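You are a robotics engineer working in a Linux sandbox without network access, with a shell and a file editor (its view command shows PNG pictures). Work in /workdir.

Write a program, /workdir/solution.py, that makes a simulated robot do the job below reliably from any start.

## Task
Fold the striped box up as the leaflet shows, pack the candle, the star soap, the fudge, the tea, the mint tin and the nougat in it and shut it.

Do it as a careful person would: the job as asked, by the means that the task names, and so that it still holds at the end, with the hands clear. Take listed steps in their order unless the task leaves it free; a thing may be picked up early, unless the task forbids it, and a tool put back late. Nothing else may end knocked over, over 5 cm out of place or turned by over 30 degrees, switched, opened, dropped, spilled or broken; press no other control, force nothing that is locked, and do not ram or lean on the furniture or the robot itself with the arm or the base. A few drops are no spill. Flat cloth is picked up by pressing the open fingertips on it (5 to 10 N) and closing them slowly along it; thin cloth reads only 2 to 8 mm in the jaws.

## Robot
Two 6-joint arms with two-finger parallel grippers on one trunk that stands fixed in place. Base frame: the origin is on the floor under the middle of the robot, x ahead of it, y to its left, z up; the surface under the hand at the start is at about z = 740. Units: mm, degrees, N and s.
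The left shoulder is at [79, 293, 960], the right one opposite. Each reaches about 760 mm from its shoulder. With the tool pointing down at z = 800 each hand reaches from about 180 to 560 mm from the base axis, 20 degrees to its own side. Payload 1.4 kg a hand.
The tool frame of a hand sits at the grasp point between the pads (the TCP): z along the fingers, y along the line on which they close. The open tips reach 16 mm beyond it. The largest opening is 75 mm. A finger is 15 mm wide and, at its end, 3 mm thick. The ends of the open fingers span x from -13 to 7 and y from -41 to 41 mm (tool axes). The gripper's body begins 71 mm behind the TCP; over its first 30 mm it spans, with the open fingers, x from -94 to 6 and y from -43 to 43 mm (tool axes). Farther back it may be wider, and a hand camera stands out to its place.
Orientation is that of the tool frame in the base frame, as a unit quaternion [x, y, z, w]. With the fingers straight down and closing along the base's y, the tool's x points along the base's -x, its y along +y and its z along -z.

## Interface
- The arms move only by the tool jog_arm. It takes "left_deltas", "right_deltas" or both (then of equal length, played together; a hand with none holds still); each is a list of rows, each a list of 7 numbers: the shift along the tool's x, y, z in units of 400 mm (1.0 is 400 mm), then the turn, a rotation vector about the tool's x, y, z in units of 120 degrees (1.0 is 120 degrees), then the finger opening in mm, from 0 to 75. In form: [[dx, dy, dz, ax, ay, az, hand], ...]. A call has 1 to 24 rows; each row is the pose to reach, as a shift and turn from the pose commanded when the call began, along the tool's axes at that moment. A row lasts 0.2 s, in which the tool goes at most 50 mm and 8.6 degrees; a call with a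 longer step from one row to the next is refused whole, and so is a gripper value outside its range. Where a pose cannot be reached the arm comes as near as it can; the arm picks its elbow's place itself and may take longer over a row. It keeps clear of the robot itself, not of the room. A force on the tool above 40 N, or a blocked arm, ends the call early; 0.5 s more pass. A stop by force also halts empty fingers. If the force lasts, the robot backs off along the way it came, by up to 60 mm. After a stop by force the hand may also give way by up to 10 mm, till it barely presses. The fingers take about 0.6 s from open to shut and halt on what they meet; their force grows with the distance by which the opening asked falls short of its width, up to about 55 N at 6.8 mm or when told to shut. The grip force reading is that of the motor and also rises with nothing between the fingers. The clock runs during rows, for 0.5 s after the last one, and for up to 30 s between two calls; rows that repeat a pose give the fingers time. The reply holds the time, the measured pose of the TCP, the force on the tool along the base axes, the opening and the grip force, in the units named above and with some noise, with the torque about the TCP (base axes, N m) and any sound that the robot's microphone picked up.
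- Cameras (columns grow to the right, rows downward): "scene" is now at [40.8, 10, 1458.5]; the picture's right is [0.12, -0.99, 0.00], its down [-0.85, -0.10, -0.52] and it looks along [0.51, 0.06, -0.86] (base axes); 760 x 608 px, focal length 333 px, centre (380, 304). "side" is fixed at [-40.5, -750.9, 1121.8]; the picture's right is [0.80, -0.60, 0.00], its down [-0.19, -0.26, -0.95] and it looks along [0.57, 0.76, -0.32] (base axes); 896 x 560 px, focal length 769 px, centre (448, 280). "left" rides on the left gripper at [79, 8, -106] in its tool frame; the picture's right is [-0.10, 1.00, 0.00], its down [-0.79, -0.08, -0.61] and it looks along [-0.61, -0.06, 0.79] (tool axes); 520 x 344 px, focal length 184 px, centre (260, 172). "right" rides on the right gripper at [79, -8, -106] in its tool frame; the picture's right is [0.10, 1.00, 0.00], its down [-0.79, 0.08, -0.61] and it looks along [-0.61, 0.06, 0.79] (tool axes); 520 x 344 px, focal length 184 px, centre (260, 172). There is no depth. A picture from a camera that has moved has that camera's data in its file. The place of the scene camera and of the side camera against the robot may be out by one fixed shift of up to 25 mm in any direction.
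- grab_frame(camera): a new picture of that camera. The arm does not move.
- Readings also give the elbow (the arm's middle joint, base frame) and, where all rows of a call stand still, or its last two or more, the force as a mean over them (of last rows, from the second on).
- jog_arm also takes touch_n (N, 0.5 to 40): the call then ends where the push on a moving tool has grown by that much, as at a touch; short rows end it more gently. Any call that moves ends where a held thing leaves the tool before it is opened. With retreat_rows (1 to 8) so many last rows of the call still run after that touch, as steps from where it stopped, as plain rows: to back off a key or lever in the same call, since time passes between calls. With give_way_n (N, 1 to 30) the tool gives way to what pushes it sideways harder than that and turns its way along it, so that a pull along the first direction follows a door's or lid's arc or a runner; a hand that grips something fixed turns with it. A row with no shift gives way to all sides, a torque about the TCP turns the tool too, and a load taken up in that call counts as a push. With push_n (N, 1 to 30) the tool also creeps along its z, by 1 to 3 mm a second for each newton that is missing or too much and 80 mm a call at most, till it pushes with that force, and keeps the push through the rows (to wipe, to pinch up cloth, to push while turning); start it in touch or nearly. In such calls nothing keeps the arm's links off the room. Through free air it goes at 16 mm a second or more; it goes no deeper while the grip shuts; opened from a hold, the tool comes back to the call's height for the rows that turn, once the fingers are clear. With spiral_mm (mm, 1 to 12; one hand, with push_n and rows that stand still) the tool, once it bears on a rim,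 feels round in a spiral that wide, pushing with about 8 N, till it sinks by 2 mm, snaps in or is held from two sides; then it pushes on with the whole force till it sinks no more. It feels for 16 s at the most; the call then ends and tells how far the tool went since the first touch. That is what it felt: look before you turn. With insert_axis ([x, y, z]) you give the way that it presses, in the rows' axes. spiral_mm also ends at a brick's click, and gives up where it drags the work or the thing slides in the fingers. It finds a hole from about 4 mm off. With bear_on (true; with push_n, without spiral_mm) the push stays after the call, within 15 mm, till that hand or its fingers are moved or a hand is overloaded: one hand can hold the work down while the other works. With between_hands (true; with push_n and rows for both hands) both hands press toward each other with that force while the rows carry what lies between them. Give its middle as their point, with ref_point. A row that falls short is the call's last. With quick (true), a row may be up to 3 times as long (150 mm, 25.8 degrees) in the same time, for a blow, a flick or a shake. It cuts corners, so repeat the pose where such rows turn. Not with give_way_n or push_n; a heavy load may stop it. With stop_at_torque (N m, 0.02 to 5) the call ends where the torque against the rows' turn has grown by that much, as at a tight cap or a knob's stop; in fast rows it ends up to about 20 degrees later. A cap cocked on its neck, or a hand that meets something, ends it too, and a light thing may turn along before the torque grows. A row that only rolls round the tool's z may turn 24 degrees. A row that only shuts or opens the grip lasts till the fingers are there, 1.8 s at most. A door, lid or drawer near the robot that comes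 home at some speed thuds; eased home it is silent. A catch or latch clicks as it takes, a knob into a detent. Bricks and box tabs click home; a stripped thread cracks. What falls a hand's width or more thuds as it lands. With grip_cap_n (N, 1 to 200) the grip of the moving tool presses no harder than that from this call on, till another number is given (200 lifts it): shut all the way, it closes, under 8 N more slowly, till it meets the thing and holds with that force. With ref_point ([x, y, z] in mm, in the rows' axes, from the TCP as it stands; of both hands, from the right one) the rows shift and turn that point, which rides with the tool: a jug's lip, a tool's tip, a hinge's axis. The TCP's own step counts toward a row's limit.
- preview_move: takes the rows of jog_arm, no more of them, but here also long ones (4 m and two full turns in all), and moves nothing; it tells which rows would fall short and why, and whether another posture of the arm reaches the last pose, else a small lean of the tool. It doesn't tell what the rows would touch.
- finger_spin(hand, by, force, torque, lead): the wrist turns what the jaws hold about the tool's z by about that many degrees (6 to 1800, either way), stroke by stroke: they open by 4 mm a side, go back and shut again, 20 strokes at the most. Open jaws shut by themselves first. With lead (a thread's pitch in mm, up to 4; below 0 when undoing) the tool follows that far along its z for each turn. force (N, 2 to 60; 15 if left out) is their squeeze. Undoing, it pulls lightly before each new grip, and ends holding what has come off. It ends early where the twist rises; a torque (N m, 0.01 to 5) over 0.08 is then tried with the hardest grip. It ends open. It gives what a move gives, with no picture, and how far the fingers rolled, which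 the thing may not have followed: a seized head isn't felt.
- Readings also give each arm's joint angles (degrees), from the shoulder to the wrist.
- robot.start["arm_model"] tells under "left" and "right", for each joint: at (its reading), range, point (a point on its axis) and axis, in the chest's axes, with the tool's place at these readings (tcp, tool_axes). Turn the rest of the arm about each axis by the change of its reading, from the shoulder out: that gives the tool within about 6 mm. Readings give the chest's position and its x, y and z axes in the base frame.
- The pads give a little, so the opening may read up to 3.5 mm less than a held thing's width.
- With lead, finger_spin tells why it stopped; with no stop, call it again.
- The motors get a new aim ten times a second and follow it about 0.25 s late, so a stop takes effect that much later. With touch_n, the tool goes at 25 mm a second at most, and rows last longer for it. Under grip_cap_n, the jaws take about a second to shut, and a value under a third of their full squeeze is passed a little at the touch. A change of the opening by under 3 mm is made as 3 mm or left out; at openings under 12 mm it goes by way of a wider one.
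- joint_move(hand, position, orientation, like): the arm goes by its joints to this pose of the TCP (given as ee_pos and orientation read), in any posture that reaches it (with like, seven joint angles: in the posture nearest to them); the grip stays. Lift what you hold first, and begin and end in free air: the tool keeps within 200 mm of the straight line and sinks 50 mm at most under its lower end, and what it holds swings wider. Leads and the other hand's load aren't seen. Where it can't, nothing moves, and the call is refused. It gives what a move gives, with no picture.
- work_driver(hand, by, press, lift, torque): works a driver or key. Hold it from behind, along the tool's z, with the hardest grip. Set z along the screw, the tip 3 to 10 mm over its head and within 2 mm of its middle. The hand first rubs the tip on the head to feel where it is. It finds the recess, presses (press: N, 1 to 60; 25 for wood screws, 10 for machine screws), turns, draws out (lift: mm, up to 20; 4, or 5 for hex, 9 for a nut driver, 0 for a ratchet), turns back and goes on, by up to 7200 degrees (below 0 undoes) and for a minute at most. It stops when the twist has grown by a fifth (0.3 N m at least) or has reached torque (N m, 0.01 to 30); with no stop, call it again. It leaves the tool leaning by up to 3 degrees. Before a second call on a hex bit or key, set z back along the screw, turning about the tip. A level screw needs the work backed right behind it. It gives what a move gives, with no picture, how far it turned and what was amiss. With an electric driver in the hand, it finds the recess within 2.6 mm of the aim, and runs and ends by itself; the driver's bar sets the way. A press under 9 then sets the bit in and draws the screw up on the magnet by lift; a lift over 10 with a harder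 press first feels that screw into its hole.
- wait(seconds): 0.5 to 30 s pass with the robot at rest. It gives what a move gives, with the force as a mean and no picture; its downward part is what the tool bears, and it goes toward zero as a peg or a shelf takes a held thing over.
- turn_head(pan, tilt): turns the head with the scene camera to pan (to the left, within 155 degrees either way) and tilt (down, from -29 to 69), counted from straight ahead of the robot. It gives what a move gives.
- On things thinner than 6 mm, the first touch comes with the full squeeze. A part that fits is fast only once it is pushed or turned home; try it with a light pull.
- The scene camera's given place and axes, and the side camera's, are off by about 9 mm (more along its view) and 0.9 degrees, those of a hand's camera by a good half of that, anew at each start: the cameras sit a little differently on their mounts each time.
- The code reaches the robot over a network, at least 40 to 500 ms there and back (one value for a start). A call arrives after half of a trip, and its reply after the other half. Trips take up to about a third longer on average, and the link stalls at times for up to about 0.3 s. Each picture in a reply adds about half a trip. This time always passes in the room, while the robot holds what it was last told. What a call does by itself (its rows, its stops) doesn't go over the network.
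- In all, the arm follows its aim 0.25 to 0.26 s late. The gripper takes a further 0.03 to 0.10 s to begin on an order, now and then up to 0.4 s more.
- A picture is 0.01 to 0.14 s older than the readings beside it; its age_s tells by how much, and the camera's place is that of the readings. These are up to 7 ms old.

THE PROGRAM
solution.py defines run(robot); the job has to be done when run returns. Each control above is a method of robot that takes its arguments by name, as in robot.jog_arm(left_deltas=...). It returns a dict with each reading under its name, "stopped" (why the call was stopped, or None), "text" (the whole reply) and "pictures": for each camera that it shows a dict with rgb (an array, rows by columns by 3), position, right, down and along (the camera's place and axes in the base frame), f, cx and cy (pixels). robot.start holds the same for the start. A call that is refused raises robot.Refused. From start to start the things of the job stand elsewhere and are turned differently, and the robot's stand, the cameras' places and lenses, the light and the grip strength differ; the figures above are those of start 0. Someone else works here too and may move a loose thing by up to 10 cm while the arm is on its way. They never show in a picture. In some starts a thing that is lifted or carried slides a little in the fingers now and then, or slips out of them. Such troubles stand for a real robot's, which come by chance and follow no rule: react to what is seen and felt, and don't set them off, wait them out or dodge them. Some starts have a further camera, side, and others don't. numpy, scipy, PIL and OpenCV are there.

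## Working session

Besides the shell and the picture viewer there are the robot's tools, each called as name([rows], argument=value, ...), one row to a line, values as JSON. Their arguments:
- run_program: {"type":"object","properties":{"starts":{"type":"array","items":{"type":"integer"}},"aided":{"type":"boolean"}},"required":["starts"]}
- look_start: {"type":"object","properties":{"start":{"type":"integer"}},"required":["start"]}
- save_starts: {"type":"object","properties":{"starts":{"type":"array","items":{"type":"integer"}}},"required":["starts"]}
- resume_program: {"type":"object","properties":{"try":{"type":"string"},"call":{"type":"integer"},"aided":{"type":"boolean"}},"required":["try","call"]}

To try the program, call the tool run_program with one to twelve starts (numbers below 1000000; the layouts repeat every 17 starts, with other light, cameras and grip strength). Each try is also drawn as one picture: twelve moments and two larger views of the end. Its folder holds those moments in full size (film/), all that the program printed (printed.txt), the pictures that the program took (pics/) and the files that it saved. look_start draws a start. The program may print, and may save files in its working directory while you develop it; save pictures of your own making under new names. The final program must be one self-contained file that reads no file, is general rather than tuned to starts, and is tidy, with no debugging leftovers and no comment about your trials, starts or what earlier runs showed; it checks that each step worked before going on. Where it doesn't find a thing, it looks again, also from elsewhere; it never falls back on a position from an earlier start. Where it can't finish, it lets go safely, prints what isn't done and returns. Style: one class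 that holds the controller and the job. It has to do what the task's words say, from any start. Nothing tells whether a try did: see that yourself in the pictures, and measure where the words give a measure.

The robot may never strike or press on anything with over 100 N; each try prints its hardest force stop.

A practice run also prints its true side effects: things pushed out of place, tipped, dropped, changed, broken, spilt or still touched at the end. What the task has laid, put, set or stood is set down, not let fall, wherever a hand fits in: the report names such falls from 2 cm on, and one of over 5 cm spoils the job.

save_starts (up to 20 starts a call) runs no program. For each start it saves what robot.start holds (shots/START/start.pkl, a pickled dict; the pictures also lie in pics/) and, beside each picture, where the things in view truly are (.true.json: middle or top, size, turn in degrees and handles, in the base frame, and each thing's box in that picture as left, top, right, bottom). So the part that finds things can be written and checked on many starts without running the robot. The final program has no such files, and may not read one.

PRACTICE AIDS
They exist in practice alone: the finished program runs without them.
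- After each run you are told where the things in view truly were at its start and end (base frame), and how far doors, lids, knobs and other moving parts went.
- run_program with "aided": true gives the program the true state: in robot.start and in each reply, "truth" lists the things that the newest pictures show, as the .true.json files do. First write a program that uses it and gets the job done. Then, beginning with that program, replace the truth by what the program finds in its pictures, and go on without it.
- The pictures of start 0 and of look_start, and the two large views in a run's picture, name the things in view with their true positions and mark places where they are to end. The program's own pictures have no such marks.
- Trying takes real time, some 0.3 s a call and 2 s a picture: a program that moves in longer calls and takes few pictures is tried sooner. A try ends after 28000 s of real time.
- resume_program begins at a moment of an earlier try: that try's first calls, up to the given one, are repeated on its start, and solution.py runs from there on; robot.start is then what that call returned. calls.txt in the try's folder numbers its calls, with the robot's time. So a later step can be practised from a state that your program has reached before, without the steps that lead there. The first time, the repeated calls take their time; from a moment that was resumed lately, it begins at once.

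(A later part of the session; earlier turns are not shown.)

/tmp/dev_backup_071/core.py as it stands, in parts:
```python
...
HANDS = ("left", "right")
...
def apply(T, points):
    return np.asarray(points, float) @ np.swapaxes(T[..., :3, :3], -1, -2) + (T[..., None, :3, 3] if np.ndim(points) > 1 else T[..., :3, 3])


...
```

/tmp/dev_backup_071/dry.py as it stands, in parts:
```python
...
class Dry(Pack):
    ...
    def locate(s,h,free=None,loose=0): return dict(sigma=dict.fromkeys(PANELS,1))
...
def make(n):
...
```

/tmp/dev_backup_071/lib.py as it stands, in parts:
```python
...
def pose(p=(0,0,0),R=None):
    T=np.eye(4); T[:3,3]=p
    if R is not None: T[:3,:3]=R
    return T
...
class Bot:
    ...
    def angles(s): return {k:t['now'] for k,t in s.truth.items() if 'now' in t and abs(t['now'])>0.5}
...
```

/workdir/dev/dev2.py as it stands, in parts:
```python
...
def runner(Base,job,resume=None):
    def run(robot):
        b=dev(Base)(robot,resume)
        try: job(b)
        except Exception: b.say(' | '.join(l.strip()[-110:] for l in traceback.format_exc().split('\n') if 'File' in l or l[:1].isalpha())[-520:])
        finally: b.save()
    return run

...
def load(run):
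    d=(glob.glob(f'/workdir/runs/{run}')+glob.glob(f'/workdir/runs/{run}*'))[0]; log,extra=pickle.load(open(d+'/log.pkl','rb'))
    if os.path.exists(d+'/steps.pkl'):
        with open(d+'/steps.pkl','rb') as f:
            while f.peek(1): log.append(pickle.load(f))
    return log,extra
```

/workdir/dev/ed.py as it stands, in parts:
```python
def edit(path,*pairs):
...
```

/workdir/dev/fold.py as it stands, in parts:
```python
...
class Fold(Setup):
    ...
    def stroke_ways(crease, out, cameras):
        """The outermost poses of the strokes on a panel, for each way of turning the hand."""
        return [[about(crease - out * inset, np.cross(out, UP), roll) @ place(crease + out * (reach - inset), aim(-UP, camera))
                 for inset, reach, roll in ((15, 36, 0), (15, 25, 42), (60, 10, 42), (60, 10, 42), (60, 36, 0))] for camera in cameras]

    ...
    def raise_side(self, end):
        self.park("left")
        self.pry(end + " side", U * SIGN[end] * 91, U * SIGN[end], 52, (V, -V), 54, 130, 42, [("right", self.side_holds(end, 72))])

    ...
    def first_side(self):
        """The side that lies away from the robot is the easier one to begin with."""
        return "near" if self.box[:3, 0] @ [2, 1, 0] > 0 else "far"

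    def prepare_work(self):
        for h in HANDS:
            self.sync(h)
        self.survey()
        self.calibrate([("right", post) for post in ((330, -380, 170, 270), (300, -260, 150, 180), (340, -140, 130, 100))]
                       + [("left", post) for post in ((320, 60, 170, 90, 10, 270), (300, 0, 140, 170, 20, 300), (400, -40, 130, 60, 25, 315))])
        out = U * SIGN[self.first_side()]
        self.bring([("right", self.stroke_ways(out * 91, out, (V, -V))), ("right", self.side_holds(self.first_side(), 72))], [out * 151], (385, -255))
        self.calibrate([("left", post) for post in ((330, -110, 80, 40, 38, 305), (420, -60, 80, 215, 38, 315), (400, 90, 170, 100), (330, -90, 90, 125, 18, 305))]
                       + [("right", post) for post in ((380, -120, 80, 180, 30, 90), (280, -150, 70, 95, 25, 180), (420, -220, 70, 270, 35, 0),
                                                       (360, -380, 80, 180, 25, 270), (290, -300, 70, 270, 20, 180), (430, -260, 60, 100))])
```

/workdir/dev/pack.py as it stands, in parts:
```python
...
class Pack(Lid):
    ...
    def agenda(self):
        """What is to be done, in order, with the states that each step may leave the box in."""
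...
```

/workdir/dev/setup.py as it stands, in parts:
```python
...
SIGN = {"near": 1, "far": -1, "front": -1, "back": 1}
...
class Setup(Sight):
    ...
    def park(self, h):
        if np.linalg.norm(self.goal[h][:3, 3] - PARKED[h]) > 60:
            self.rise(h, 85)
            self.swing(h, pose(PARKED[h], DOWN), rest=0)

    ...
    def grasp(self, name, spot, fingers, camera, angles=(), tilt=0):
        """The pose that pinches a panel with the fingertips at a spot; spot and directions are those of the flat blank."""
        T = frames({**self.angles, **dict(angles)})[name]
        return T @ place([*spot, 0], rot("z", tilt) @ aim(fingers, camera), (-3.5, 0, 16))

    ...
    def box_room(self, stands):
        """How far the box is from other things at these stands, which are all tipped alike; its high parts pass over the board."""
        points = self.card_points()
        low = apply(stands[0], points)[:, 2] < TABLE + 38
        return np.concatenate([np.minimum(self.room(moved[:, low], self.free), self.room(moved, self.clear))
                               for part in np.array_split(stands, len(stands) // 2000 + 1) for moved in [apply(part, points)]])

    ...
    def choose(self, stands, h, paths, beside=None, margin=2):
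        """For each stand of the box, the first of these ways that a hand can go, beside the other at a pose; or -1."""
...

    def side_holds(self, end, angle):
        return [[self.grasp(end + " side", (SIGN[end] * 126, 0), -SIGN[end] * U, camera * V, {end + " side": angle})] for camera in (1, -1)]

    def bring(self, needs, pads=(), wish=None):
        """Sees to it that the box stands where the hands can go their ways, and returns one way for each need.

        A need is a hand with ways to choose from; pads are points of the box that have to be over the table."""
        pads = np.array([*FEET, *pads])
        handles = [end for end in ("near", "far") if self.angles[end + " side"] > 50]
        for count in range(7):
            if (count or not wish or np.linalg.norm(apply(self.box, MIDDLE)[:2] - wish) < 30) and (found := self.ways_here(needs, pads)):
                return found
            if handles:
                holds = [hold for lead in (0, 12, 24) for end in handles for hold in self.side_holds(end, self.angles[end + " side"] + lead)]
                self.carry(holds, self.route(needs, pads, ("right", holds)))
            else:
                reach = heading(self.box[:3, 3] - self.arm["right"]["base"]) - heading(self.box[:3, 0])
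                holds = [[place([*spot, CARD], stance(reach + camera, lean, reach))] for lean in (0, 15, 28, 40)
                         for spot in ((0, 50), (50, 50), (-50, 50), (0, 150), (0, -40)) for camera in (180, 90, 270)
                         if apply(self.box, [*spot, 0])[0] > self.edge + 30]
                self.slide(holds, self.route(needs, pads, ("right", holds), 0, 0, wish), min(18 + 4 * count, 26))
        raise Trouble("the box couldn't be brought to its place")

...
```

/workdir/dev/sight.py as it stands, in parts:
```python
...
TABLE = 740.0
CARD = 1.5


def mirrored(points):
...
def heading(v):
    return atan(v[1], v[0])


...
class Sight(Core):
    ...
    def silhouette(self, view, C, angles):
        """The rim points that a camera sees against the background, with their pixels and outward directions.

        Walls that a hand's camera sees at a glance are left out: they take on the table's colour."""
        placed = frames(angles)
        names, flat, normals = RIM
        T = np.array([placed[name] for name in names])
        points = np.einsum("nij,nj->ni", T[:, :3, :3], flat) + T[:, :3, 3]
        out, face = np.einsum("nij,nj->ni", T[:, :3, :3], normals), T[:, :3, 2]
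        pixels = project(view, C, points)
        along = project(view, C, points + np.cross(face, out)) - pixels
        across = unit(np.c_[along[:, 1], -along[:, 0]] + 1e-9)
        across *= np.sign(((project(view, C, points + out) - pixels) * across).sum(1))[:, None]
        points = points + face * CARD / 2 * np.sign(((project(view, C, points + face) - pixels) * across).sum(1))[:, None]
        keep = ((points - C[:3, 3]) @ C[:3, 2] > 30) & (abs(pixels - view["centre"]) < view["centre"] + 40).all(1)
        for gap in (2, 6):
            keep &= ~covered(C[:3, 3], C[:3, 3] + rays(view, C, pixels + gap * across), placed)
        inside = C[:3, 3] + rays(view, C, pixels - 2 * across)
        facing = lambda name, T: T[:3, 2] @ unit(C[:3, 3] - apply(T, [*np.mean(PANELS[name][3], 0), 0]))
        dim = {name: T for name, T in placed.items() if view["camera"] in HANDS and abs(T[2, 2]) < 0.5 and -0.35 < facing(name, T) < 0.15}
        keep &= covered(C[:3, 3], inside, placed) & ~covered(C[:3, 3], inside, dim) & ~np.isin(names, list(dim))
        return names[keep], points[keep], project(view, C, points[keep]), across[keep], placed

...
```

```bash
cd /workdir; cat dev/lid.py dev/pack.py
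```

```text
from fold import *
from treats import *


# How the lid may stand: open, sprung back more or less, or shut.
LID_STATES = [dict(back=back, lid=lid, flap=flap) for back, lid, flap in ((20, 2, 76), (25, 50, 70), (55, 50, 70), (82, 52, 70), (90, 90, 88))]


class Lid(Fold):
    def fold_back_ear(self, end):
        name, s = end + " back ear", SIGN[end]
        stops = [[place([-s * u, -73, 22], stance(camera, 35, 90))] for u in (65, 50) for camera in (0, 30, -30)]
        stop, path = self.bring([("left", stops), ("right", self.ear_ways(end, "back", 154), stops[0][0])])
        self.approach("left", pose(-8 * V) @ stop[0], grip=0)
        self.go("left", [pose(-8 * V) @ stop[0], stop[0]], step=20)
        self.twist_panel(name, path, 154)
        self.locate("right", {}, 6)
        self.go("left", pose(-8 * V) @ self.here("left"))
        self.rise("left", 85)

    def hold_front(self):
        """The left hand takes the box by its front wall, unless it has it already."""
        if not self.holds_front():
            holds = [[place([u, -67, 24], rot("y", tilt) @ stance(0), (-3.5, 0, 16))] for u, tilt in ((55, 24), (20, 24), (0, 15))]
            hold, = self.bring([("left", holds)])
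            self.park("right")
            self.pinch("left", hold[0], force=28)

    def tow(self, *paths, later=(), tilt=0):
        """With the left hand on the front wall, takes the box to where the right one can go one of the ways, and returns that.

        Later needs are for when the left hand has let go."""
        self.hold_front()
        for _ in range(3):
            hold = self.here("left")
            needs = [("right", paths, hold)] * bool(paths) + list(later)
            if abs(self.box[2, 1] - sin(tilt)) < 0.1 and (found := self.ways_here(needs, FEET)):
                self.move("left", self.goal["left"], force=-UP * 8)
                return found[0]
            stands = self.route(needs, FEET, ("left", [[hold]]), 70, tilt)
            self.park("right")
            self.move("left", stands @ hold, force=[0 * UP] * len(stands), step=14, turn=4, rest=1)
            self.box = stands[-1]
        raise Trouble("the box couldn't be brought to its place")

    def both(self, paths, **options):
        """Moves the hands together along poses, close to one another, in the frame of the box."""
        plans = {h: self.plan(h, [self.box @ T for T in path], step=48, turn=8.4)[0] for h, path in paths.items()}
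        self.play(plans, **options)

    def raise_back_wall(self):
        hold = lambda back, tilt: self.grasp("flap", (-30, 280), -V, U, dict(back=back), tilt)
        backs = np.arange(0, 95, 2)
        path = self.tow(*([tipped(max(40 - back, 0)) @ hold(back, tilt) for back in backs] for tilt in (0, -15, -30)))
        left = [tipped(40 - back) @ self.here("left") for back in backs[:21]]
        self.approach("right", path[0] @ pose([0, 0, -50]), 260, grip=50)
        self.go("left", left[::-2], rest=1)
        flat, self.box = self.box, self.box @ tipped(40)
        self.pinch("right", tipped(-40) @ path[0], 0, opening=50)
        self.box = flat
        self.both(dict(left=left, right=path[:21]))
        self.go("right", path[21:], force=[-4 * self.box[:3, :3] @ T[:3, 2] for T in path[21:]], rest=8)
        self.rep("upright")
        if self.state["right_width"] < 0.4:
            raise Trouble("the lid slipped from the fingers")
        self.go("right", path[-2:19:-1])
        self.angles.update({"back": 33, "lid": 2, "near back ear": 86, "far back ear": 86})
        self.release("right", 0, 40)

    def crease_wing(self, end, most=154):
        name, s = end + " wing", SIGN[end]
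        ways = [[self.grasp(name, (s * 124, 221), -V, -s * U, {name: turn}, -s * tilt) for turn in np.linspace(self.angles[name], most, 22)] for tilt in (25, 15)]
        path = self.tow(*ways, tilt=25)
        self.twist_panel(name, path, most, 0, True)

    def crease_flap(self, most=136):
        back = self.angles["back"]
        twists = [[self.grasp("flap", (25 + 1.4 * tilt, 282), -V, U, dict(flap=turn, back=np.interp(turn, (0, most), (back, 12))), tilt)
                   for turn in np.linspace(self.angles["flap"], most, 20)] for tilt in (0, -12)]
        path = self.tow(*twists)
        self.twist_panel("flap", path, most, 0)
        self.angles["back"] = 17

    def set_box_down(self):
        """Leaves the box where it can be packed and shut."""
        self.tow(later=self.shut_needs() + [("left", [self.drop_way(name, lean) for lean in (20, 32)]) for name in TREATS])
        self.release("left")
        self.find_box()

    @staticmethod
    def lid_pose(back, lid, along, lean, width):
        """The right hand with its front finger on the outside of the lid, so far along from the hinge."""
        spot = apply(frames(dict(back=back, lid=lid))["lid"], [0, 122.5 + along, -1])
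        return place(spot, stance(0, lean, 270), (-3.5, width / 2 + 3, 16))

    def lid_course(self):
        """Up from behind the lid, over, and down till the wings are in and the rear finger stands behind the back wall."""
        back, lid = max(self.angles["back"] - 12, 8), self.angles["lid"] * (self.angles["lid"] > 15)
        stops = [(back, lid, 120, 45, 0), (back / 2 + 45, lid, 120, 45, 0), (90, lid, 118, 35, 0), (90, max(lid, 40), 118, 35, 0),
                 (90, max(lid, 45), 66, 35, 75), (90, 65, 66, 35, 75)]
        return [stage for a, b in zip(stops, stops[1:]) for stage in np.linspace(a, b, 9)[:-1]] + stops[-1:]

    @staticmethod
    def guide_pose(v, z):
        return place([0, v, z], stance(0, 45, 90), (-3.5, -3, 16))

    def shut_needs(self):
        return [("left", [[self.guide_pose(*spot) for spot in ((-80, 35), (-100, 90), (-45, 88), (-49, 70))]]),
                ("right", [[self.lid_pose(*stage) for stage in self.lid_course()] + [self.lid_pose(90, 90, 70, 14, 75)]])]

    def shut_lid(self):
        """The right hand brings the lid over, the left one keeps the box in place and then steers the flap in."""
        self.find_box()
        if self.is_shut():
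            return
        self.bring(self.shut_needs())
        stages = self.lid_course()
        path, widths = [self.lid_pose(*stage) for stage in stages], [stage[-1] for stage in stages]
        self.approach("left", self.guide_pose(-80, 35), grip=0)
        self.go("left", [self.guide_pose(-80, 35), self.guide_pose(-63, 35)], step=20)
        self.swing("right", self.box @ pose([0, 45, 40]) @ path[0], grip=0)
        self.go("right", [pose(35 * V) @ path[0], path[0]], step=20, grip_cap_n=200)
        self.go("right", path[1:], grip=widths[1:], step=12, rest=1)
        self.rep("lid over")
        self.angles.update(back=90, lid=65)
        self.go("left", [self.guide_pose(-100, 40), self.guide_pose(-100, 90)], step=20)
        self.go("left", [self.guide_pose(-62, 92), self.guide_pose(-45, 88)], step=6, rest=1)
        self.rep("guiding", "left")
        self.both(dict(left=[self.guide_pose(*spot) for spot in np.linspace((-45, 88), (-49, 70), 6)],
                       right=[self.lid_pose(*stage) for stage in np.linspace(stages[-1], (90, 77, 68, 25, 75), 6)]))
        self.rep("entered", "left")
        self.go("left", self.guide_pose(-100, 75), step=15)
        self.go("right", [self.lid_pose(*stage) for stage in np.linspace((90, 77, 68, 25, 75), (90, 90, 70, 14, 75), 6)], force=-UP * 6, rest=3)
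        self.rep("down")
        self.let_up("right", 110)
        self.angles.update(LID_STATES[-1])
        self.find_box(LID_STATES)
        self.rep("shut")
        if not self.is_shut():
            raise Trouble("the lid isn't shut")

    def is_shut(self):
        return self.angles["back"] > 82 and self.angles["lid"] > 82
from lid import *
from functools import partial


class Pack(Lid):
    def in_box(self, point):
        return (abs(apply(inv(self.box), point)[:2]) < (88, 68)).all()

    def ground(self, point):
        """The height of what a treat stands on at this place."""
        on_board = cv2.pointPolygonTest(self.board.astype(np.float32), tuple(map(float, point[:2])), False) > 0
        return TABLE + (CARD if self.in_box(point) else BOARD if on_board else 0)

    def spot(self, view, name):
        """Where a picture shows a treat, by the colour and size of its top; or None."""
        treat, C, rgb = TREATS[name], self.camera(view), blur(view["rgb"], 0.7)
        colour, light = np.log(rgb[..., ::2] / rgb[..., 1:2]) - self.tint[view["camera"]][0], rgb.max(2)
        mask = ((colour > treat.low) & (colour < treat.high)).all(2) & (light > 0.2 * self.tint[view["camera"]][1])
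        count, labels, stats, _ = cv2.connectedComponentsWithStats(cv2.dilate(mask.astype(np.uint8), disc(1)))
        best = 0.55, None
        for label in np.nonzero(stats[1:, 4] > 50)[0] + 1:
            blob = mask & (labels == label)
            top = (blob & (light > 0.75 * np.percentile(light[blob], 75))).astype(np.uint8)
            outline = max(cv2.findContours(cv2.morphologyEx(top, cv2.MORPH_CLOSE, disc(2)), cv2.RETR_EXTERNAL, cv2.CHAIN_APPROX_NONE)[0], key=len)[:, 0]
            sight, z = rays(view, C, outline), TABLE + BOARD
            if sight[:, 2].max() > -0.2 or outline.min() < 2 or (outline > 2 * view["centre"] - 2).any():
                continue
            for _ in range(2):
                points = C[:3, 3] + sight * (z + treat.height - C[2, 3]) / sight[:, 2:]
                z = self.ground(points.mean(0))
            hull = cv2.convexHull(points[:, :2].astype(np.float32))
            shape = cv2.moments(hull)
            miss = abs(np.log(shape["m00"] / treat.area + 1e-9))
            middle = np.array([shape["m10"], shape["m01"]]) / max(shape["m00"], 1)
            if miss < best[0] and min(np.linalg.norm(middle - centre) for centre in (self.board.mean(0), self.box[:2, 3])) < 260:
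                if treat.corners == 5:
                    across = np.angle((((points[:, :2] - middle) @ (1, 1j)) ** 5).sum(), deg=True) / 5 + 90
                else:
                    _, (a, b), turn = cv2.minAreaRect(hull)
                    across = turn + 90 * (a > b)
                best = miss, Find(np.r_[middle, z], across)
        return best[1]

    def note_treats(self, camera):
        """Takes a picture, keeps the places of the treats that it shows and returns their names."""
        view = self.look(camera)
        found = {name: find for name in TREATS if (find := self.spot(view, name))}
        self.treats.update(found)
        return found

    def seek(self, name):
        """Looks for a treat from the head, and then with the left hand from above the board and the box."""
        self.park("left")
        if name in self.note_treats("scene"):
            return
        for middle in self.board.mean(0), self.box[:2, 3]:
            outward = heading(middle - self.arm["left"]["base"][:2])
            for turn in 180, 110, 250:
                T = place([*middle, TABLE + 150] - 60 * towards(outward), stance(outward + turn, 20, outward))
                if self.reachable("left", T):
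                    self.swing("left", T, grip=75)
                    if name in self.note_treats("left"):
                        return
        raise Trouble(f"the {name} wasn't found")

    @staticmethod
    def drop_way(name, lean, tilt=0):
        """From above down into a treat's place in the box."""
        T = treat_hold(name, np.r_[TREATS[name].slot, CARD + 0.5], 270, lean, tilt)
        return [pose(UP * 68) @ T, T]

    def treat_ways(self, name):
        """How the left hand takes a treat where it lies, and how it sets it down in the box."""
        foot, across = self.treats[name]
        homeward = heading(self.arm["left"]["base"] - foot)
        headings = across + 90 + np.arange(0, 360, 360 / (TREATS[name].corners or 24))
        for tilt, lean in product((0, 10, -10, 20, -20), (20, 26, 32, 38, 43)):
            put = self.drop_way(name, lean, tilt)
            for camera in sorted(headings, key=lambda camera: abs(wrap(camera - homeward + 25))):
                T = treat_hold(name, foot, camera, lean, tilt)
                take = [pose(UP * 25) @ T @ pose([0, 0, -50]), pose(UP * 25) @ T, T]
                if all(self.reachable("left", P) for P in take + [self.box @ P for P in put]):
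                    return take, put
        raise Trouble(f"the {name} is out of reach")

    def fetch(self, name):
        width = TREATS[name].width
        take, put = self.treat_ways(name)
        for _ in range(4):
            self.swing("left", take[0], grip=62)
            if name not in self.note_treats("left"):
                raise Trouble(f"the {name} isn't where it was")
            take, put = self.treat_ways(name)
            if steps(self.goal["left"], take[0], 15, 20) == 1:
                break
        self.locate("scene", {"back": 6}, 6)
        self.move("left", take, step=15, rest=1)
        self.move("left", take[-1], grip=0, rest=6, grip_cap_n=15)
        self.rep("gripped " + name, "left")
        if abs(self.state["left_width"] - width) > 8:
            raise Trouble(f"the {name} wasn't gripped")
        self.carrying = True
        self.move("left", take[1::-1], step=20)
        self.swing("left", self.box @ put[0])
        self.go("left", put[1], step=12, rest=1)
        self.rep("put", "left")
        self.carrying = False
        self.go("left", put[1], grip=self.state["left_width"] + 8, rest=2, grip_cap_n=200)
        self.go("left", put[0], step=20, rest=1)
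        self.note_treats("left")
        self.lies(name)

    def pack(self, name):
        self.seek(name)
        if not self.in_box(self.treats[name].foot):
            self.fetch(name)
        if not self.in_box(self.treats[name].foot):
            raise Trouble(f"the {name} isn't in the box")

    # The job

    def let_go(self):
        """Frees both hands, whatever they hold or press on."""
        opening, self.carrying = 12 if self.carrying else 55, False
        for h in sorted(HANDS, key=lambda h: -self.tip(h)[2]):
            with suppress(Trouble, self.robot.Refused):
                if h == "left" and self.box is not None and self.box[2, 2] < 0.99:
                    self.move(h, level(self.box) @ self.here(h), force=[0 * UP], turn=4)
            with suppress(Trouble, self.robot.Refused):
                if 0.4 < self.state[h + "_width"] < 45:
                    self.move(h, self.hand(h), force=[0 * UP], grip=self.state[h + "_width"] + opening, rest=4, grip_cap_n=200)
                self.goal[h], self.load[h] = self.hand(h), np.zeros(3)
                if self.tip(h)[2] < TABLE + 200:
                    self.move(h, self.goal[h] @ pose([0, 0, -30]), step=12)
            for _ in range(2):
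                with suppress(Trouble, self.robot.Refused):
                    self.back_off(h)
        self.box = self.box if self.box is None else level(self.box)

    def attempt(self, step, states, tries=4):
        """Does a step; after trouble it lets go, looks at which of these states the box is in, and does the step anew."""
        self.caution = 0
        for count in range(tries):
            try:
                if count and any(abs(angle) > 10 for angle in self.angles.values()):
                    self.find_box(states)
                elif count:
                    self.survey()
                return step()
            except (Trouble, self.robot.Refused) as trouble:
                self.say("TROUBLE", trouble, self.ta(), self.tb())
                self.caution += 3 * ("would meet" in str(trouble) or "blocked" in str(trouble))
                self.let_go()
                if count == tries - 1:
                    raise

    def agenda(self):
        """What is to be done, in order, with the states that each step may leave the box in."""
        swung = lambda *names: [{name: angle} for name in names for angle in (0, 30, 60, 85)]
        yield "prepare the work", self.prepare_work, ()
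        for end in sorted(("near", "far"), key=lambda end: end != self.first_side()):
            yield f"raise the {end} side", partial(self.raise_side, end), swung(end + " side")
        yield "set the sides upright", self.set_sides, swung("near side", "far side")
        yield "bend the inner wall", self.bend_inner_wall, swung("inner")
        for end in "near", "far":
            yield f"fold the {end} front ear", partial(self.fold_front_ear, end), swung(end + " front ear")
        yield "raise the front wall", self.raise_front_wall, FRONT_STATES[:2]
        yield "roll and lock the inner wall", self.close_front, FRONT_STATES
        for end in "far", "near":
            yield f"fold the {end} back ear", partial(self.fold_back_ear, end), swung(end + " back ear")
        yield "raise the back wall", self.raise_back_wall, swung("back")[:3]
        for end in "near", "far":
            yield f"crease the {end} wing", partial(self.crease_wing, end), [dict(back=35) | state for state in swung(end + " wing")]
        yield "crease the flap", self.crease_flap, [dict(back=back) | state for state in swung("flap") for back in (18, 35)]
        yield "set the box down", self.set_box_down, swung("back")[:2]
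        for name in TREATS:
            yield f"pack the {name}", partial(self.pack, name), ()
        yield "shut the lid", self.shut_lid, LID_STATES
```

```bash
cd /workdir; cat dev/evs.py; cat dev/dry.py; cat dev/S; cat dev/ed.py; cat dev/lint.py; du -sh runs; df -h /workdir | tail -1
```

```text
# scene fits of the folded box against the truth: evs.py PREFIX..
import sys; sys.path.insert(0,'/workdir/dev')
from dev2 import *
from pack import *
class B(Pack):
    def say(s,*a): pass
    def short(s,k): return k
    def tang(s): return {}
    def look(s,h): return s.prepare(h,s.e['pic'][h])
rng=np.random.default_rng(0); ALL=[]
for d in sorted(g for p in sys.argv[1:] for g in glob.glob(f'/workdir/runs/{p}*')):
    run=d.split('/')[-1]
    if not os.path.exists(d+'/1.state'): continue
    log,ex=load(run); b=B.__new__(B); b.__dict__.update(ex); S=pickle.load(open(d+'/1.state','rb')); b.goal=S['goal']
    TB=lambda t:pose([*t['centre'][:2],TABLE],rot('z',t['yaw'])); G=S['box']@inv(TB(S['truth']['striped box'])); out=[]; last=None
    for e in log:
        if e['n']>S['n'] and e['pic'] and 'scene' in e['pic'] and e['angles']['near side']>40:
            key=(tuple(e['tb']['centre']),round(e['ang'].get('back',0)),round(e['ang'].get('front',0)))
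            if key==last: continue
            last=key; T=G@TB(e['tb']); b.e=e; b.state=e['state']
            ang={k:e['ang'].get(k,v) if k not in('back','lid') or e['ang'].get('back',0)>5 else v for k,v in e['angles'].items()}
            for k in range(2):
                b.angles={k:v+rng.normal(0,2)*(v>5) for k,v in ang.items()}; b.box=T@twist([*rng.normal(0,8,2),0,0,0,rng.normal(0,2)])
                f=b.locate('scene',{},15); D=inv(T)@b.box; out.append((e['n'],f['share'] if f else 0,*D[:2,3])); ALL.append(out[-1])
    print(run,' '.join(f'{n}:{s:.2f}({u:.0f},{v:.0f})' for n,s,u,v in out if s<0.75 or max(abs(u),abs(v))>7))
A=np.array(ALL); print(len(A),'share',np.percentile(A[:,1]*100,[5,25,50]),'err',np.percentile(np.linalg.norm(A[:,2:],axis=1),[50,75,90,97]))
# dry run of the planning on the layouts: python dev/dry.py N [N..]  (N or RUN:state)
import sys,pickle,json,glob,time,traceback; sys.path.insert(0,'/workdir/dev')
from pack import *
np.set_printoptions(precision=0,suppress=True,linewidth=200)
class R:
    class Refused(Exception): pass
class Dry(Pack):
    def say(s,*a):
        if a[0] in('route','tight swing'): s.out.append((s.what,)+a)
    def rep(s,*a): pass
    snap=lies=rep
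    def sync(s,h): pass
    def calibrate(s,p): pass
    def survey(s):
        for h in HANDS: s.park(h)
    def play(s,rows,grips=None,**o):
        for h,r in rows.items():
            if not r: continue
            s.sent[h]=r[-1]; s.grip[h]=((grips or {}).get(h) or [s.grip[h]])[-1]
        s.clicks+=2*(o.get('grip_cap_n')==40)
        for h in HANDS:
            s.state[h+'_width']=s.grip[h] or (6 if h=='left' else 1.4); s.state[h+'_wrist_force']=-s.load[h]
            if h=='left' and s.what.startswith('pack') and not s.grip[h]: s.state['left_width']=TREATS[s.what[9:]].width
    def hand(s,h): return s.goal[h] if hasattr(s,'goal') else super().hand(h)
    def press(s,h,T,f): s.move(h,T); return T
    def locate(s,h,free=None,loose=0): return dict(sigma=dict.fromkeys(PANELS,1))
    def slide(s,holds,stands,most):
        T,stands=s.longest_hold(holds,stands); s.box=stands[-1]
    def note_treats(s,cam):
        if s.what.startswith('pack') and s.grip['left'] not in (62,75) and cam=='left':
            n=s.what[9:]; s.treats[n]=Find(apply(s.box,[*TREATS[n].slot,1.5]),0)
        return s.treats
def make(n):
    st=pickle.load(open(f'/workdir/shots/{n}/start.pkl','rb')); r=R(); r.start=st; b=Dry(r); b.out=[]; b.what=''
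    view=b.prepare('scene',st['pictures']['scene']); T={t['name']:t for t in json.load(open(glob.glob(f'/workdir/shots/{n}/pics/*scene*.true.json')[0]))['things']}
    fit=b.find_blank(view); B=T.get('striped box')
    b.box=level(b.camera(view)@inv(fit['C'])) if fit else pose([*B['centre'][:2],TABLE],rot('z',B['yaw']))
    b.chart(view)
    for k in TREATS:
        f=b.spot(view,k)
        b.treats[k]=f or Find(np.r_[b.board.mean(0),TABLE+9],0)
    b.state=dict(st); return b
if __name__=='__main__':
  for n in sys.argv[1:]:
    t=time.time(); b=make(n.split(':')[0]); res='ok'
    if ':' in n:
        S=pickle.load(open(glob.glob(f'/workdir/runs/{n.split(":")[1]}_start{n.split(":")[0]}/1.state')[0],'rb'))
        b.__dict__.update({k:S[k] for k in ('offset','edge','board','box')})
        for k in 'free','clear': m=S[k]<=0; setattr(b,k,3*np.float32(distance_transform_edt(~m)-distance_transform_edt(m)))
    for what,step,_ in b.agenda():
        b.what=what
        try: step()
        except Trouble as e: res=f'FAIL {what}: {e}'; break
    print('==',n,f'edge {b.edge:.0f}',res,f'{time.time()-t:.0f}s')
    print('   '+' | '.join(f"{''.join(w[0] for w in o[0].split() if w!='the')} "+(f"{o[4][0]:.0f},{o[4][1]:.0f},{o[5]%360:.0f} s{o[9]:.0f} t{o[11]:.0f}" if o[1]=='route' else f"TIGHT {o[2][0]} {o[3]:.0f}") for o in b.out if o[1]=='route' or o[3]<-3),flush=True)
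#!/bin/bash
# summary of runs: troubles, stops and the last line
for d in /workdir/runs/$1*; do echo "== $(basename $d) strokes $(grep -c ' stroke ' $d/log.txt) brings $(grep -c ' bring ' $d/log.txt)"
 (grep -E "TROUBLE|REFUSED|Trouble|Error|  # " $d/log.txt | grep -v -E "held thing left|heard: click" | head -${2:-6}; grep DONE $d/log.txt | tail -1) | sort -n -s -k1,1 | sed -E 's/ +/ /g; s/\[ /[/g; s/File "[^"]*\/([a-z0-9]+).py", line/\1/g; s/Traceback .most recent call last.: //' | cut -c1-${3:-190}; done
def edit(path,*pairs):
    s=open('/workdir/dev/'+path).read()
    for a,b in zip(pairs[::2],pairs[1::2]):
        if isinstance(a,tuple):
            i=s.index(a[0]); j=s.index(a[1],i+1) if a[1] else len(s); s=s[:i]+b+s[j:]
        else:
            assert s.count(a)==1,(path,s.count(a),a); s=s.replace(a,b)
    open('/workdir/dev/'+path,'w').write(s)
import ast,sys,builtins,symtable,importlib
sys.path.insert(0,'/workdir/dev')
import pack, dev2
src={m:open(f'/workdir/dev/{m}.py').read() for m in ('core','sight','setup','fold','treats','lid','pack')}
attrs=set(dir(dev2.dev(pack.Pack)))
for s in src.values():
    for n in ast.walk(ast.parse(s)):
        if isinstance(n,ast.Attribute) and isinstance(n.ctx,ast.Store): attrs.add(n.attr)
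used=set()
for m,s in src.items():
    g=set(dir(importlib.import_module(m)))|set(dir(builtins))
    def walk(t):
        for y in t.get_symbols():
            if y.is_global() and y.is_referenced() and y.get_name() not in g: print(m,t.get_name(),'undefined',y.get_name())
        for c in t.get_children(): walk(c)
    walk(symtable.symtable(s,m,'exec'))
    for n in ast.walk(ast.parse(s)):
        if isinstance(n,ast.Attribute):
            used.add(n.attr)
            if isinstance(n.value,ast.Name) and n.value.id=='self' and n.attr not in attrs|{'truth'}: print(m,n.lineno,'no attr',n.attr)
        if isinstance(n,ast.Name) and isinstance(n.ctx,ast.Load): used.add(n.id)
for m,s in src.items():
    for n in ast.walk(ast.parse(s)):
        if isinstance(n,ast.FunctionDef) and n.name not in used and not n.name.startswith('__'): print(m,'unused',n.name)
3.3G	runs
/dev/vda        252G  4.8G   77G   6% /
```

```bash
cd /workdir; cat > solution.py <<'EOF_S'
import sys; sys.path.insert(0,'/workdir/dev')
from dev2 import *
from pack import *
run=runner(Pack,agenda(0))
EOF_S
export OMP_NUM_THREADS=1
python - <<'EOF_PY'
import sys; sys.path.insert(0,'dev')
from ed import edit
edit('sight.py','''        dim = {name: T for name, T in placed.items() if view["camera"] in HANDS and abs(T[2, 2]) < 0.5 and -0.35 < facing(name, T) < 0.15}''',
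'''        glance = -0.35 if view["camera"] in HANDS else GL
        dim = {name: T for name, T in placed.items() if abs(T[2, 2]) < 0.5 and glance < facing(name, T) < 0.15 * (view["camera"] in HANDS)}''',
'CARD = 1.5\n','CARD = 1.5\nimport os; GL=float(os.environ.get("GL",-0.6))\n')
EOF_PY
(GL=-0.6 python dev/evs.py 070 071 > /tmp/a.txt &  GL=-0.4 python dev/evs.py 070 071 > /tmp/b.txt; wait); cut -c1-220 /tmp/a.txt; tail -1 /tmp/b.txt; GL=0 python dev/evs.py 070 071 | cut -c1-220
```

```text
070_start0 
070_start1 650:0.95(8,2)
070_start13 540:0.67(-10,1) 540:0.67(-12,0)
070_start15 
070_start2 
070_start3 
070_start5 
070_start8 
071_start13 
071_start15 
071_start2 623:0.00(4,-1) 623:0.00(3,2) 628:0.00(-3,-2) 628:0.00(1,-4) 633:0.00(5,-2) 633:0.00(0,-9)
071_start4 
071_start5 
071_start6 
071_start7 
071_start8 
071_start9 
94 share [ 0.  88.1 92.7] err [1.6 2.9 4.6 8.8]
94 share [62.6 87.  91.2] err [ 1.7  2.9  4.8 10.3]
070_start0 
070_start1 
070_start13 508:0.74(-2,0) 540:0.00(-1,-16) 540:0.00(-8,-25)
070_start15 
070_start2 
070_start3 
070_start5 
070_start8 
071_start13 473:0.74(-13,-4) 473:0.71(-14,-4) 542:0.73(-13,-3) 542:0.68(-14,-2) 554:0.73(-14,-2) 554:0.78(-11,-2)
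071_start15 
071_start2 623:0.00(4,-1) 623:0.00(3,2) 628:0.66(-3,4) 628:0.63(-3,3) 633:0.64(-2,3) 640:0.00(9,14) 640:0.00(-3,6)
071_start4 554:0.65(-18,-5) 554:0.64(-18,-5) 569:0.00(-0,-5) 569:0.00(-12,3) 625:0.00(8,0) 625:0.00(-13,15) 674:0.79(-20,4)
071_start5 
071_start6 500:0.64(-18,2) 500:0.00(12,-10)
071_start7 
071_start8 
071_start9 
94 share [ 0.  75.9 88.9] err [ 2.2  4.6 14.  18.9]
```

```bash
cd /workdir; export OMP_NUM_THREADS=1
python - <<'EOF_PY'
import sys; sys.path.insert(0,'dev')
from ed import edit
edit('sight.py','''        glance = -0.35 if view["camera"] in HANDS else GL
        dim = {name: T for name, T in placed.items() if abs(T[2, 2]) < 0.5 and glance < facing(name, T) < 0.15 * (view["camera"] in HANDS)}''',
'''        low, high = (-0.35, 0.15) if view["camera"] in HANDS else (-0.6, 0)
        dim = {name: T for name, T in placed.items() if abs(T[2, 2]) < 0.5 and low < facing(name, T) < high}''',
'import os; GL=float(os.environ.get("GL",-0.6))\n','',
"Walls that a hand's camera sees at a glance are left out: they take on the table's colour.","Walls that are seen at a glance are left out: they take on the table's colour.")
s=open('dev/dry.py').read()
s=s.replace("def locate(s,h,free=None,loose=0):","def locate(s,h,free=None,loose=0,states=()):")
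open('dev/dry.py','w').write(s)
EOF_PY
python dev/lint.py | grep -v top; (python dev/dry.py 0:070 13:071 15:071 > /tmp/a.txt 2>&1 & python dev/dry.py 7:071 2:071 5:071 > /tmp/b.txt 2>&1; wait); cat /tmp/a.txt /tmp/b.txt | cut -c1-700
```

```text
pack unused attempt
pack unused agenda
== 0:070 edge 252 ok 66s
   pw 351,-297,156 s28 t1 | rns 381,-317,146 s25 t1 | ssu 381,-317,186 s30 t1 | rfw 351,-257,166 s21 t1 | fnbe 371,-257,186 s25 t1 | rbw 371,-227,156 s25 t1 | cnw 388,-207,146 s15 t1 | cfw 326,-168,136 s25 t1 | cf 376,-198,156 s18 t1 | sbd 356,-188,176 s14 t1
== 13:071 edge 180 ok 45s
   pw 305,-226,169 s30 t1 | rns 355,-226,179 s18 t1 | raliw 365,-226,169 s15 t1 | cnw 341,-166,149 s15 t1 | cfw 319,-147,139 s25 t1 | cf 349,-167,159 s15 t1 | sbd 379,-117,169 s18 t1
== 15:071 edge 189 ok 68s
   pw 327,-306,174 s30 t1 | rns 377,-336,184 s25 t1 | rfw 317,-276,164 s21 t1 | raliw 317,-276,144 s25 t1 | fnbe 317,-276,184 s25 t1 | rbw 347,-236,174 s25 t1 | rbw 357,-226,154 s18 t1 | cnw 346,-218,134 s10 t9 | cf 346,-218,154 s15 t1 | sbd 356,-188,174 s14 t1
== 7:071 edge 261 ok 63s
   pw 341,-323,140 s28 t1 | ssu 371,-333,180 s27 t1 | rfw 341,-273,170 s18 t1 | raliw 341,-283,150 s18 t1 | fnbe 361,-233,180 s25 t1 | rbw 361,-233,160 s25 t1 | cnw 367,-193,150 s15 t1 | cfw 335,-164,140 s18 t1 | cf 385,-224,150 s18 t1 | sbd 345,-204,180 s15 t1
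== 2:071 edge 312 ok 53s
   pw 376,-256,157 s10 t1 | rns 396,-256,127 s25 t1 | ssu 406,-246,177 s25 t1 | cnw 413,-206,147 s15 t1 | cfw 391,-127,137 s20 t1 | cf 391,-197,157 s18 t1 | sbd 391,-147,177 s15 t1
== 5:071 edge 312 FAIL prepare the work: there is no place for the box where the hands can work on it 4s
   
```

```bash
cd /workdir; export OMP_NUM_THREADS=1; cat > /tmp/d5.py <<'EOF_PY'
import sys; sys.path.insert(0,'/workdir/dev')
from dry import *
n='5:071'; b=make('5')
S=pickle.load(open(glob.glob('/workdir/runs/071_start5/1.state')[0],'rb'))
b.__dict__.update({k:S[k] for k in ('offset','edge','board','box')})
for k in 'free','clear': m=S[k]<=0; setattr(b,k,3*np.float32(distance_transform_edt(~m)-distance_transform_edt(m)))
print(b.box[:3,3],heading(b.box[:3,0]),b.first_side(),b.edge)
for h in HANDS: b.park(h)
out=U*SIGN[b.first_side()]
xs,ys=np.arange(250,560,10),np.arange(-420,-20,20)
for end in 'near','far':
  out=U*SIGN[end]
  print(end)
  for x in xs:
    st=np.array([pose([x,y,TABLE],b.box[:3,:3])@pose(-MIDDLE) for y in ys])
    room=b.box_room(st)>4; pad=apply(st,np.array([*FEET,out*151]))[...,0].min(1)>b.edge+3
    a=b.choose(st,'right',b.stroke_ways(out*91,out,(V,-V)),margin=3)>=0; c=b.choose(st,'right',b.side_holds(end,72),margin=3)>=0
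    if pad.any(): print(x,''.join('.' if not (r and p) else '#' if A and C else 's' if A else 'h' if C else '-' for r,p,A,C in zip(room,pad,a,c)))
EOF_PY
python /tmp/d5.py; grep -E "route|DONE" runs/071_start5/log.txt | head -12 | cut -c1-200
```

```text
[ 436. -231.  740.] -151.352473781934 far 312.0
near
480 hhhhhhhhhhhhhhh.....
490 hhhhhhhhhhh.........
500 hhhhhh..............
510 hhh.................
520 hh..................
530 h...................
540 ....................
550 ....................
far
430 ssssssssssssss-.....
440 sssssssssssss--.....
450 ssssssssssss---.....
460 sssssssssss----.....
470 ssssssssss-----.....
480 --sssssss------.....
490 --ssssss---.........
500 --ssss..............
510 --s.................
520 --..................
530 -...................
540 ....................
550 ....................
21 70s route [ 499.6 -360.4] -151.8 [ 459.6 -280.4] -151.8 n 131 slack 30.0 toll 1.0 9
61 238s DONE prepare the work  [435 -241 0 y-153 t0]
132 348s DONE raise the far side fs=66 [413 -261 0 y-148 t0]
132 348s route [ 447.8 -299.4] -146.4 [ 407.8 -299.4] 123.6 n 4303 slack 25.0 toll 1.0 10
211 477s DONE raise the near side ns=62 fs=64 [449 -300 0 y123 t0]
211 477s route [ 402.7 -322.2] 124.5 [ 422.7 -312.2] -175.5 n 1116 slack 25.0 toll 1.0 7
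258 558s DONE set the sides upright ffe=-2 ns=82 fs=85 fbe=-2 [414 -263 0 y-177 t0]
326 663s DONE bend the inner wall inner=45 top=3 ffe=-2 ns=81 fs=85 fbe=-2 [416 -291 0 y-177 t0]
346 711s DONE fold the near front ear inner=41 top=2 nfe=84 ffe=-2 ns=82 fs=85 fbe=-2 [415 -292 0 y-177 t0]
365 754s DONE fold the far front ear inner=39 nfe=84 ffe=85 ns=82 fs=85 fbe=-2 [414 -293 0 y-177 t0]
365 754s route [ 422.8 -342.3] -175.5 [ 422.8 -212.3] -175.5 n 605 slack 25.0 toll 1.0 14
390 813s DONE raise the front wall inner=41 top=2 front=31 nfe=84 ffe=85 ns=82 fs=85 fbe=-2 [420 -166 0 y-177 t0]
```

```bash
cd /workdir; export OMP_NUM_THREADS=1
python - <<'EOF_PY'
import sys; sys.path.insert(0,'dev')
from ed import edit
edit('setup.py',('    def side_holds(','    def bring('),'''    def side_holds(self, coming=None):
        """The right hand's holds on the sides that are up, and on one that is about to be."""
        ends = [end for end in ("near", "far") if self.angles[end + " side"] > 50 or end == coming]
        return [[self.grasp(end + " side", (SIGN[end] * 126, 0), -SIGN[end] * U, camera * V, {end + " side": max(self.angles[end + " side"], 60) + lead})]
                for lead in (0, 12, 24) for end in ends for camera in (1, -1)]

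''',
'''        handles = [end for end in ("near", "far") if self.angles[end + " side"] > 50]
''','',
'''            if handles:
                holds = [hold for lead in (0, 12, 24) for end in handles for hold in self.side_holds(end, self.angles[end + " side"] + lead)]
''','''            if holds := self.side_holds():
''')
edit('fold.py','self.side_holds(end, 72)','self.side_holds(end)','self.side_holds(self.first_side(), 72)','self.side_holds(self.first_side())')
EOF_PY
(python dev/dry.py 5:071 4:071 6:071 9:071 > /tmp/a.txt 2>&1 & python dev/dry.py 8:071 1:070 3:070 13:071 > /tmp/b.txt 2>&1; wait); cat /tmp/a.txt /tmp/b.txt | cut -c1-500
```

```text
== 5:071 edge 312 ok 47s
   pw 455,-274,209 s28 t1 | rns 415,-264,129 s25 t1 | ssu 415,-244,179 s25 t1 | cnw 393,-195,139 s18 t1 | cfw 391,-66,139 s25 t1 | cf 401,-206,159 s27 t1 | sbd 411,-86,179 s25 t1
== 4:071 edge 195 ok 53s
   raliw 418,-247,177 s25 t1 | fnbe 388,-247,187 s25 t1 | rbw 388,-207,157 s25 t1 | cnw 395,-157,147 s18 t1 | cfw 363,-108,137 s27 t1 | cf 333,-138,167 s15 t1 | sbd 383,-118,177 s25 t1
== 6:071 edge 210 ok 41s
   biw 373,-294,176 s30 t1 | rfw 333,-264,166 s25 t1 | cnw 390,-174,146 s18 t1 | cfw 348,-155,136 s25 t2 | cf 388,-205,156 s15 t1 | sbd 358,-175,176 s15 t1
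== 9:071 edge 213 ok 62s
   pw 363,-256,161 s30 t1 | fnfe 363,-256,181 s30 t1 | raliw 393,-256,171 s25 t1 | fnbe 363,-246,181 s25 t1 | rbw 373,-226,151 s27 t1 | cnw 381,-217,141 s15 t1 | cfw 308,-137,141 s25 t1 | cf 388,-227,151 s15 t1 | sbd 378,-127,181 s25 t1
== 8:071 edge 321 ok 54s
   rns 412,-277,128 s25 t1 | ssu 442,-287,188 s25 t1 | rfw 422,-227,178 s18 t1 | cnw 398,-166,148 s18 t1 | cfw 387,-167,138 s14 t1 | cf 407,-217,158 s25 t1 | sbd 397,-167,178 s10 t1
== 1:070 edge 174 ok 57s
   pw 331,-280,202 s28 t1 | rns 351,-280,182 s25 t1 | raliw 361,-250,162 s25 t1 | fnbe 351,-250,182 s25 t1 | rbw 381,-210,162 s20 t1 | cnw 377,-179,152 s15 t1 | cfw 334,-130,142 s27 t1 | cf 374,-170,162 s18 t1 | sbd 374,-140,182 s25 t1
== 3:070 edge 270 ok 38s
   ssu 384,-266,177 s25 t1 | cnw 390,-166,147 s18 t1 | cfw 340,-139,127 s25 t1 | cf 390,-159,167 s25 t1 | sbd 400,-119,177 s18 t1
== 13:071 edge 180 ok 40s
   pw 305,-226,169 s30 t1 | rns 355,-226,179 s25 t1 | raliw 365,-226,169 s15 t1 | cnw 341,-166,149 s15 t1 | cfw 319,-147,139 s25 t1 | cf 349,-167,159 s15 t1 | sbd 379,-117,169 s18 t1
```

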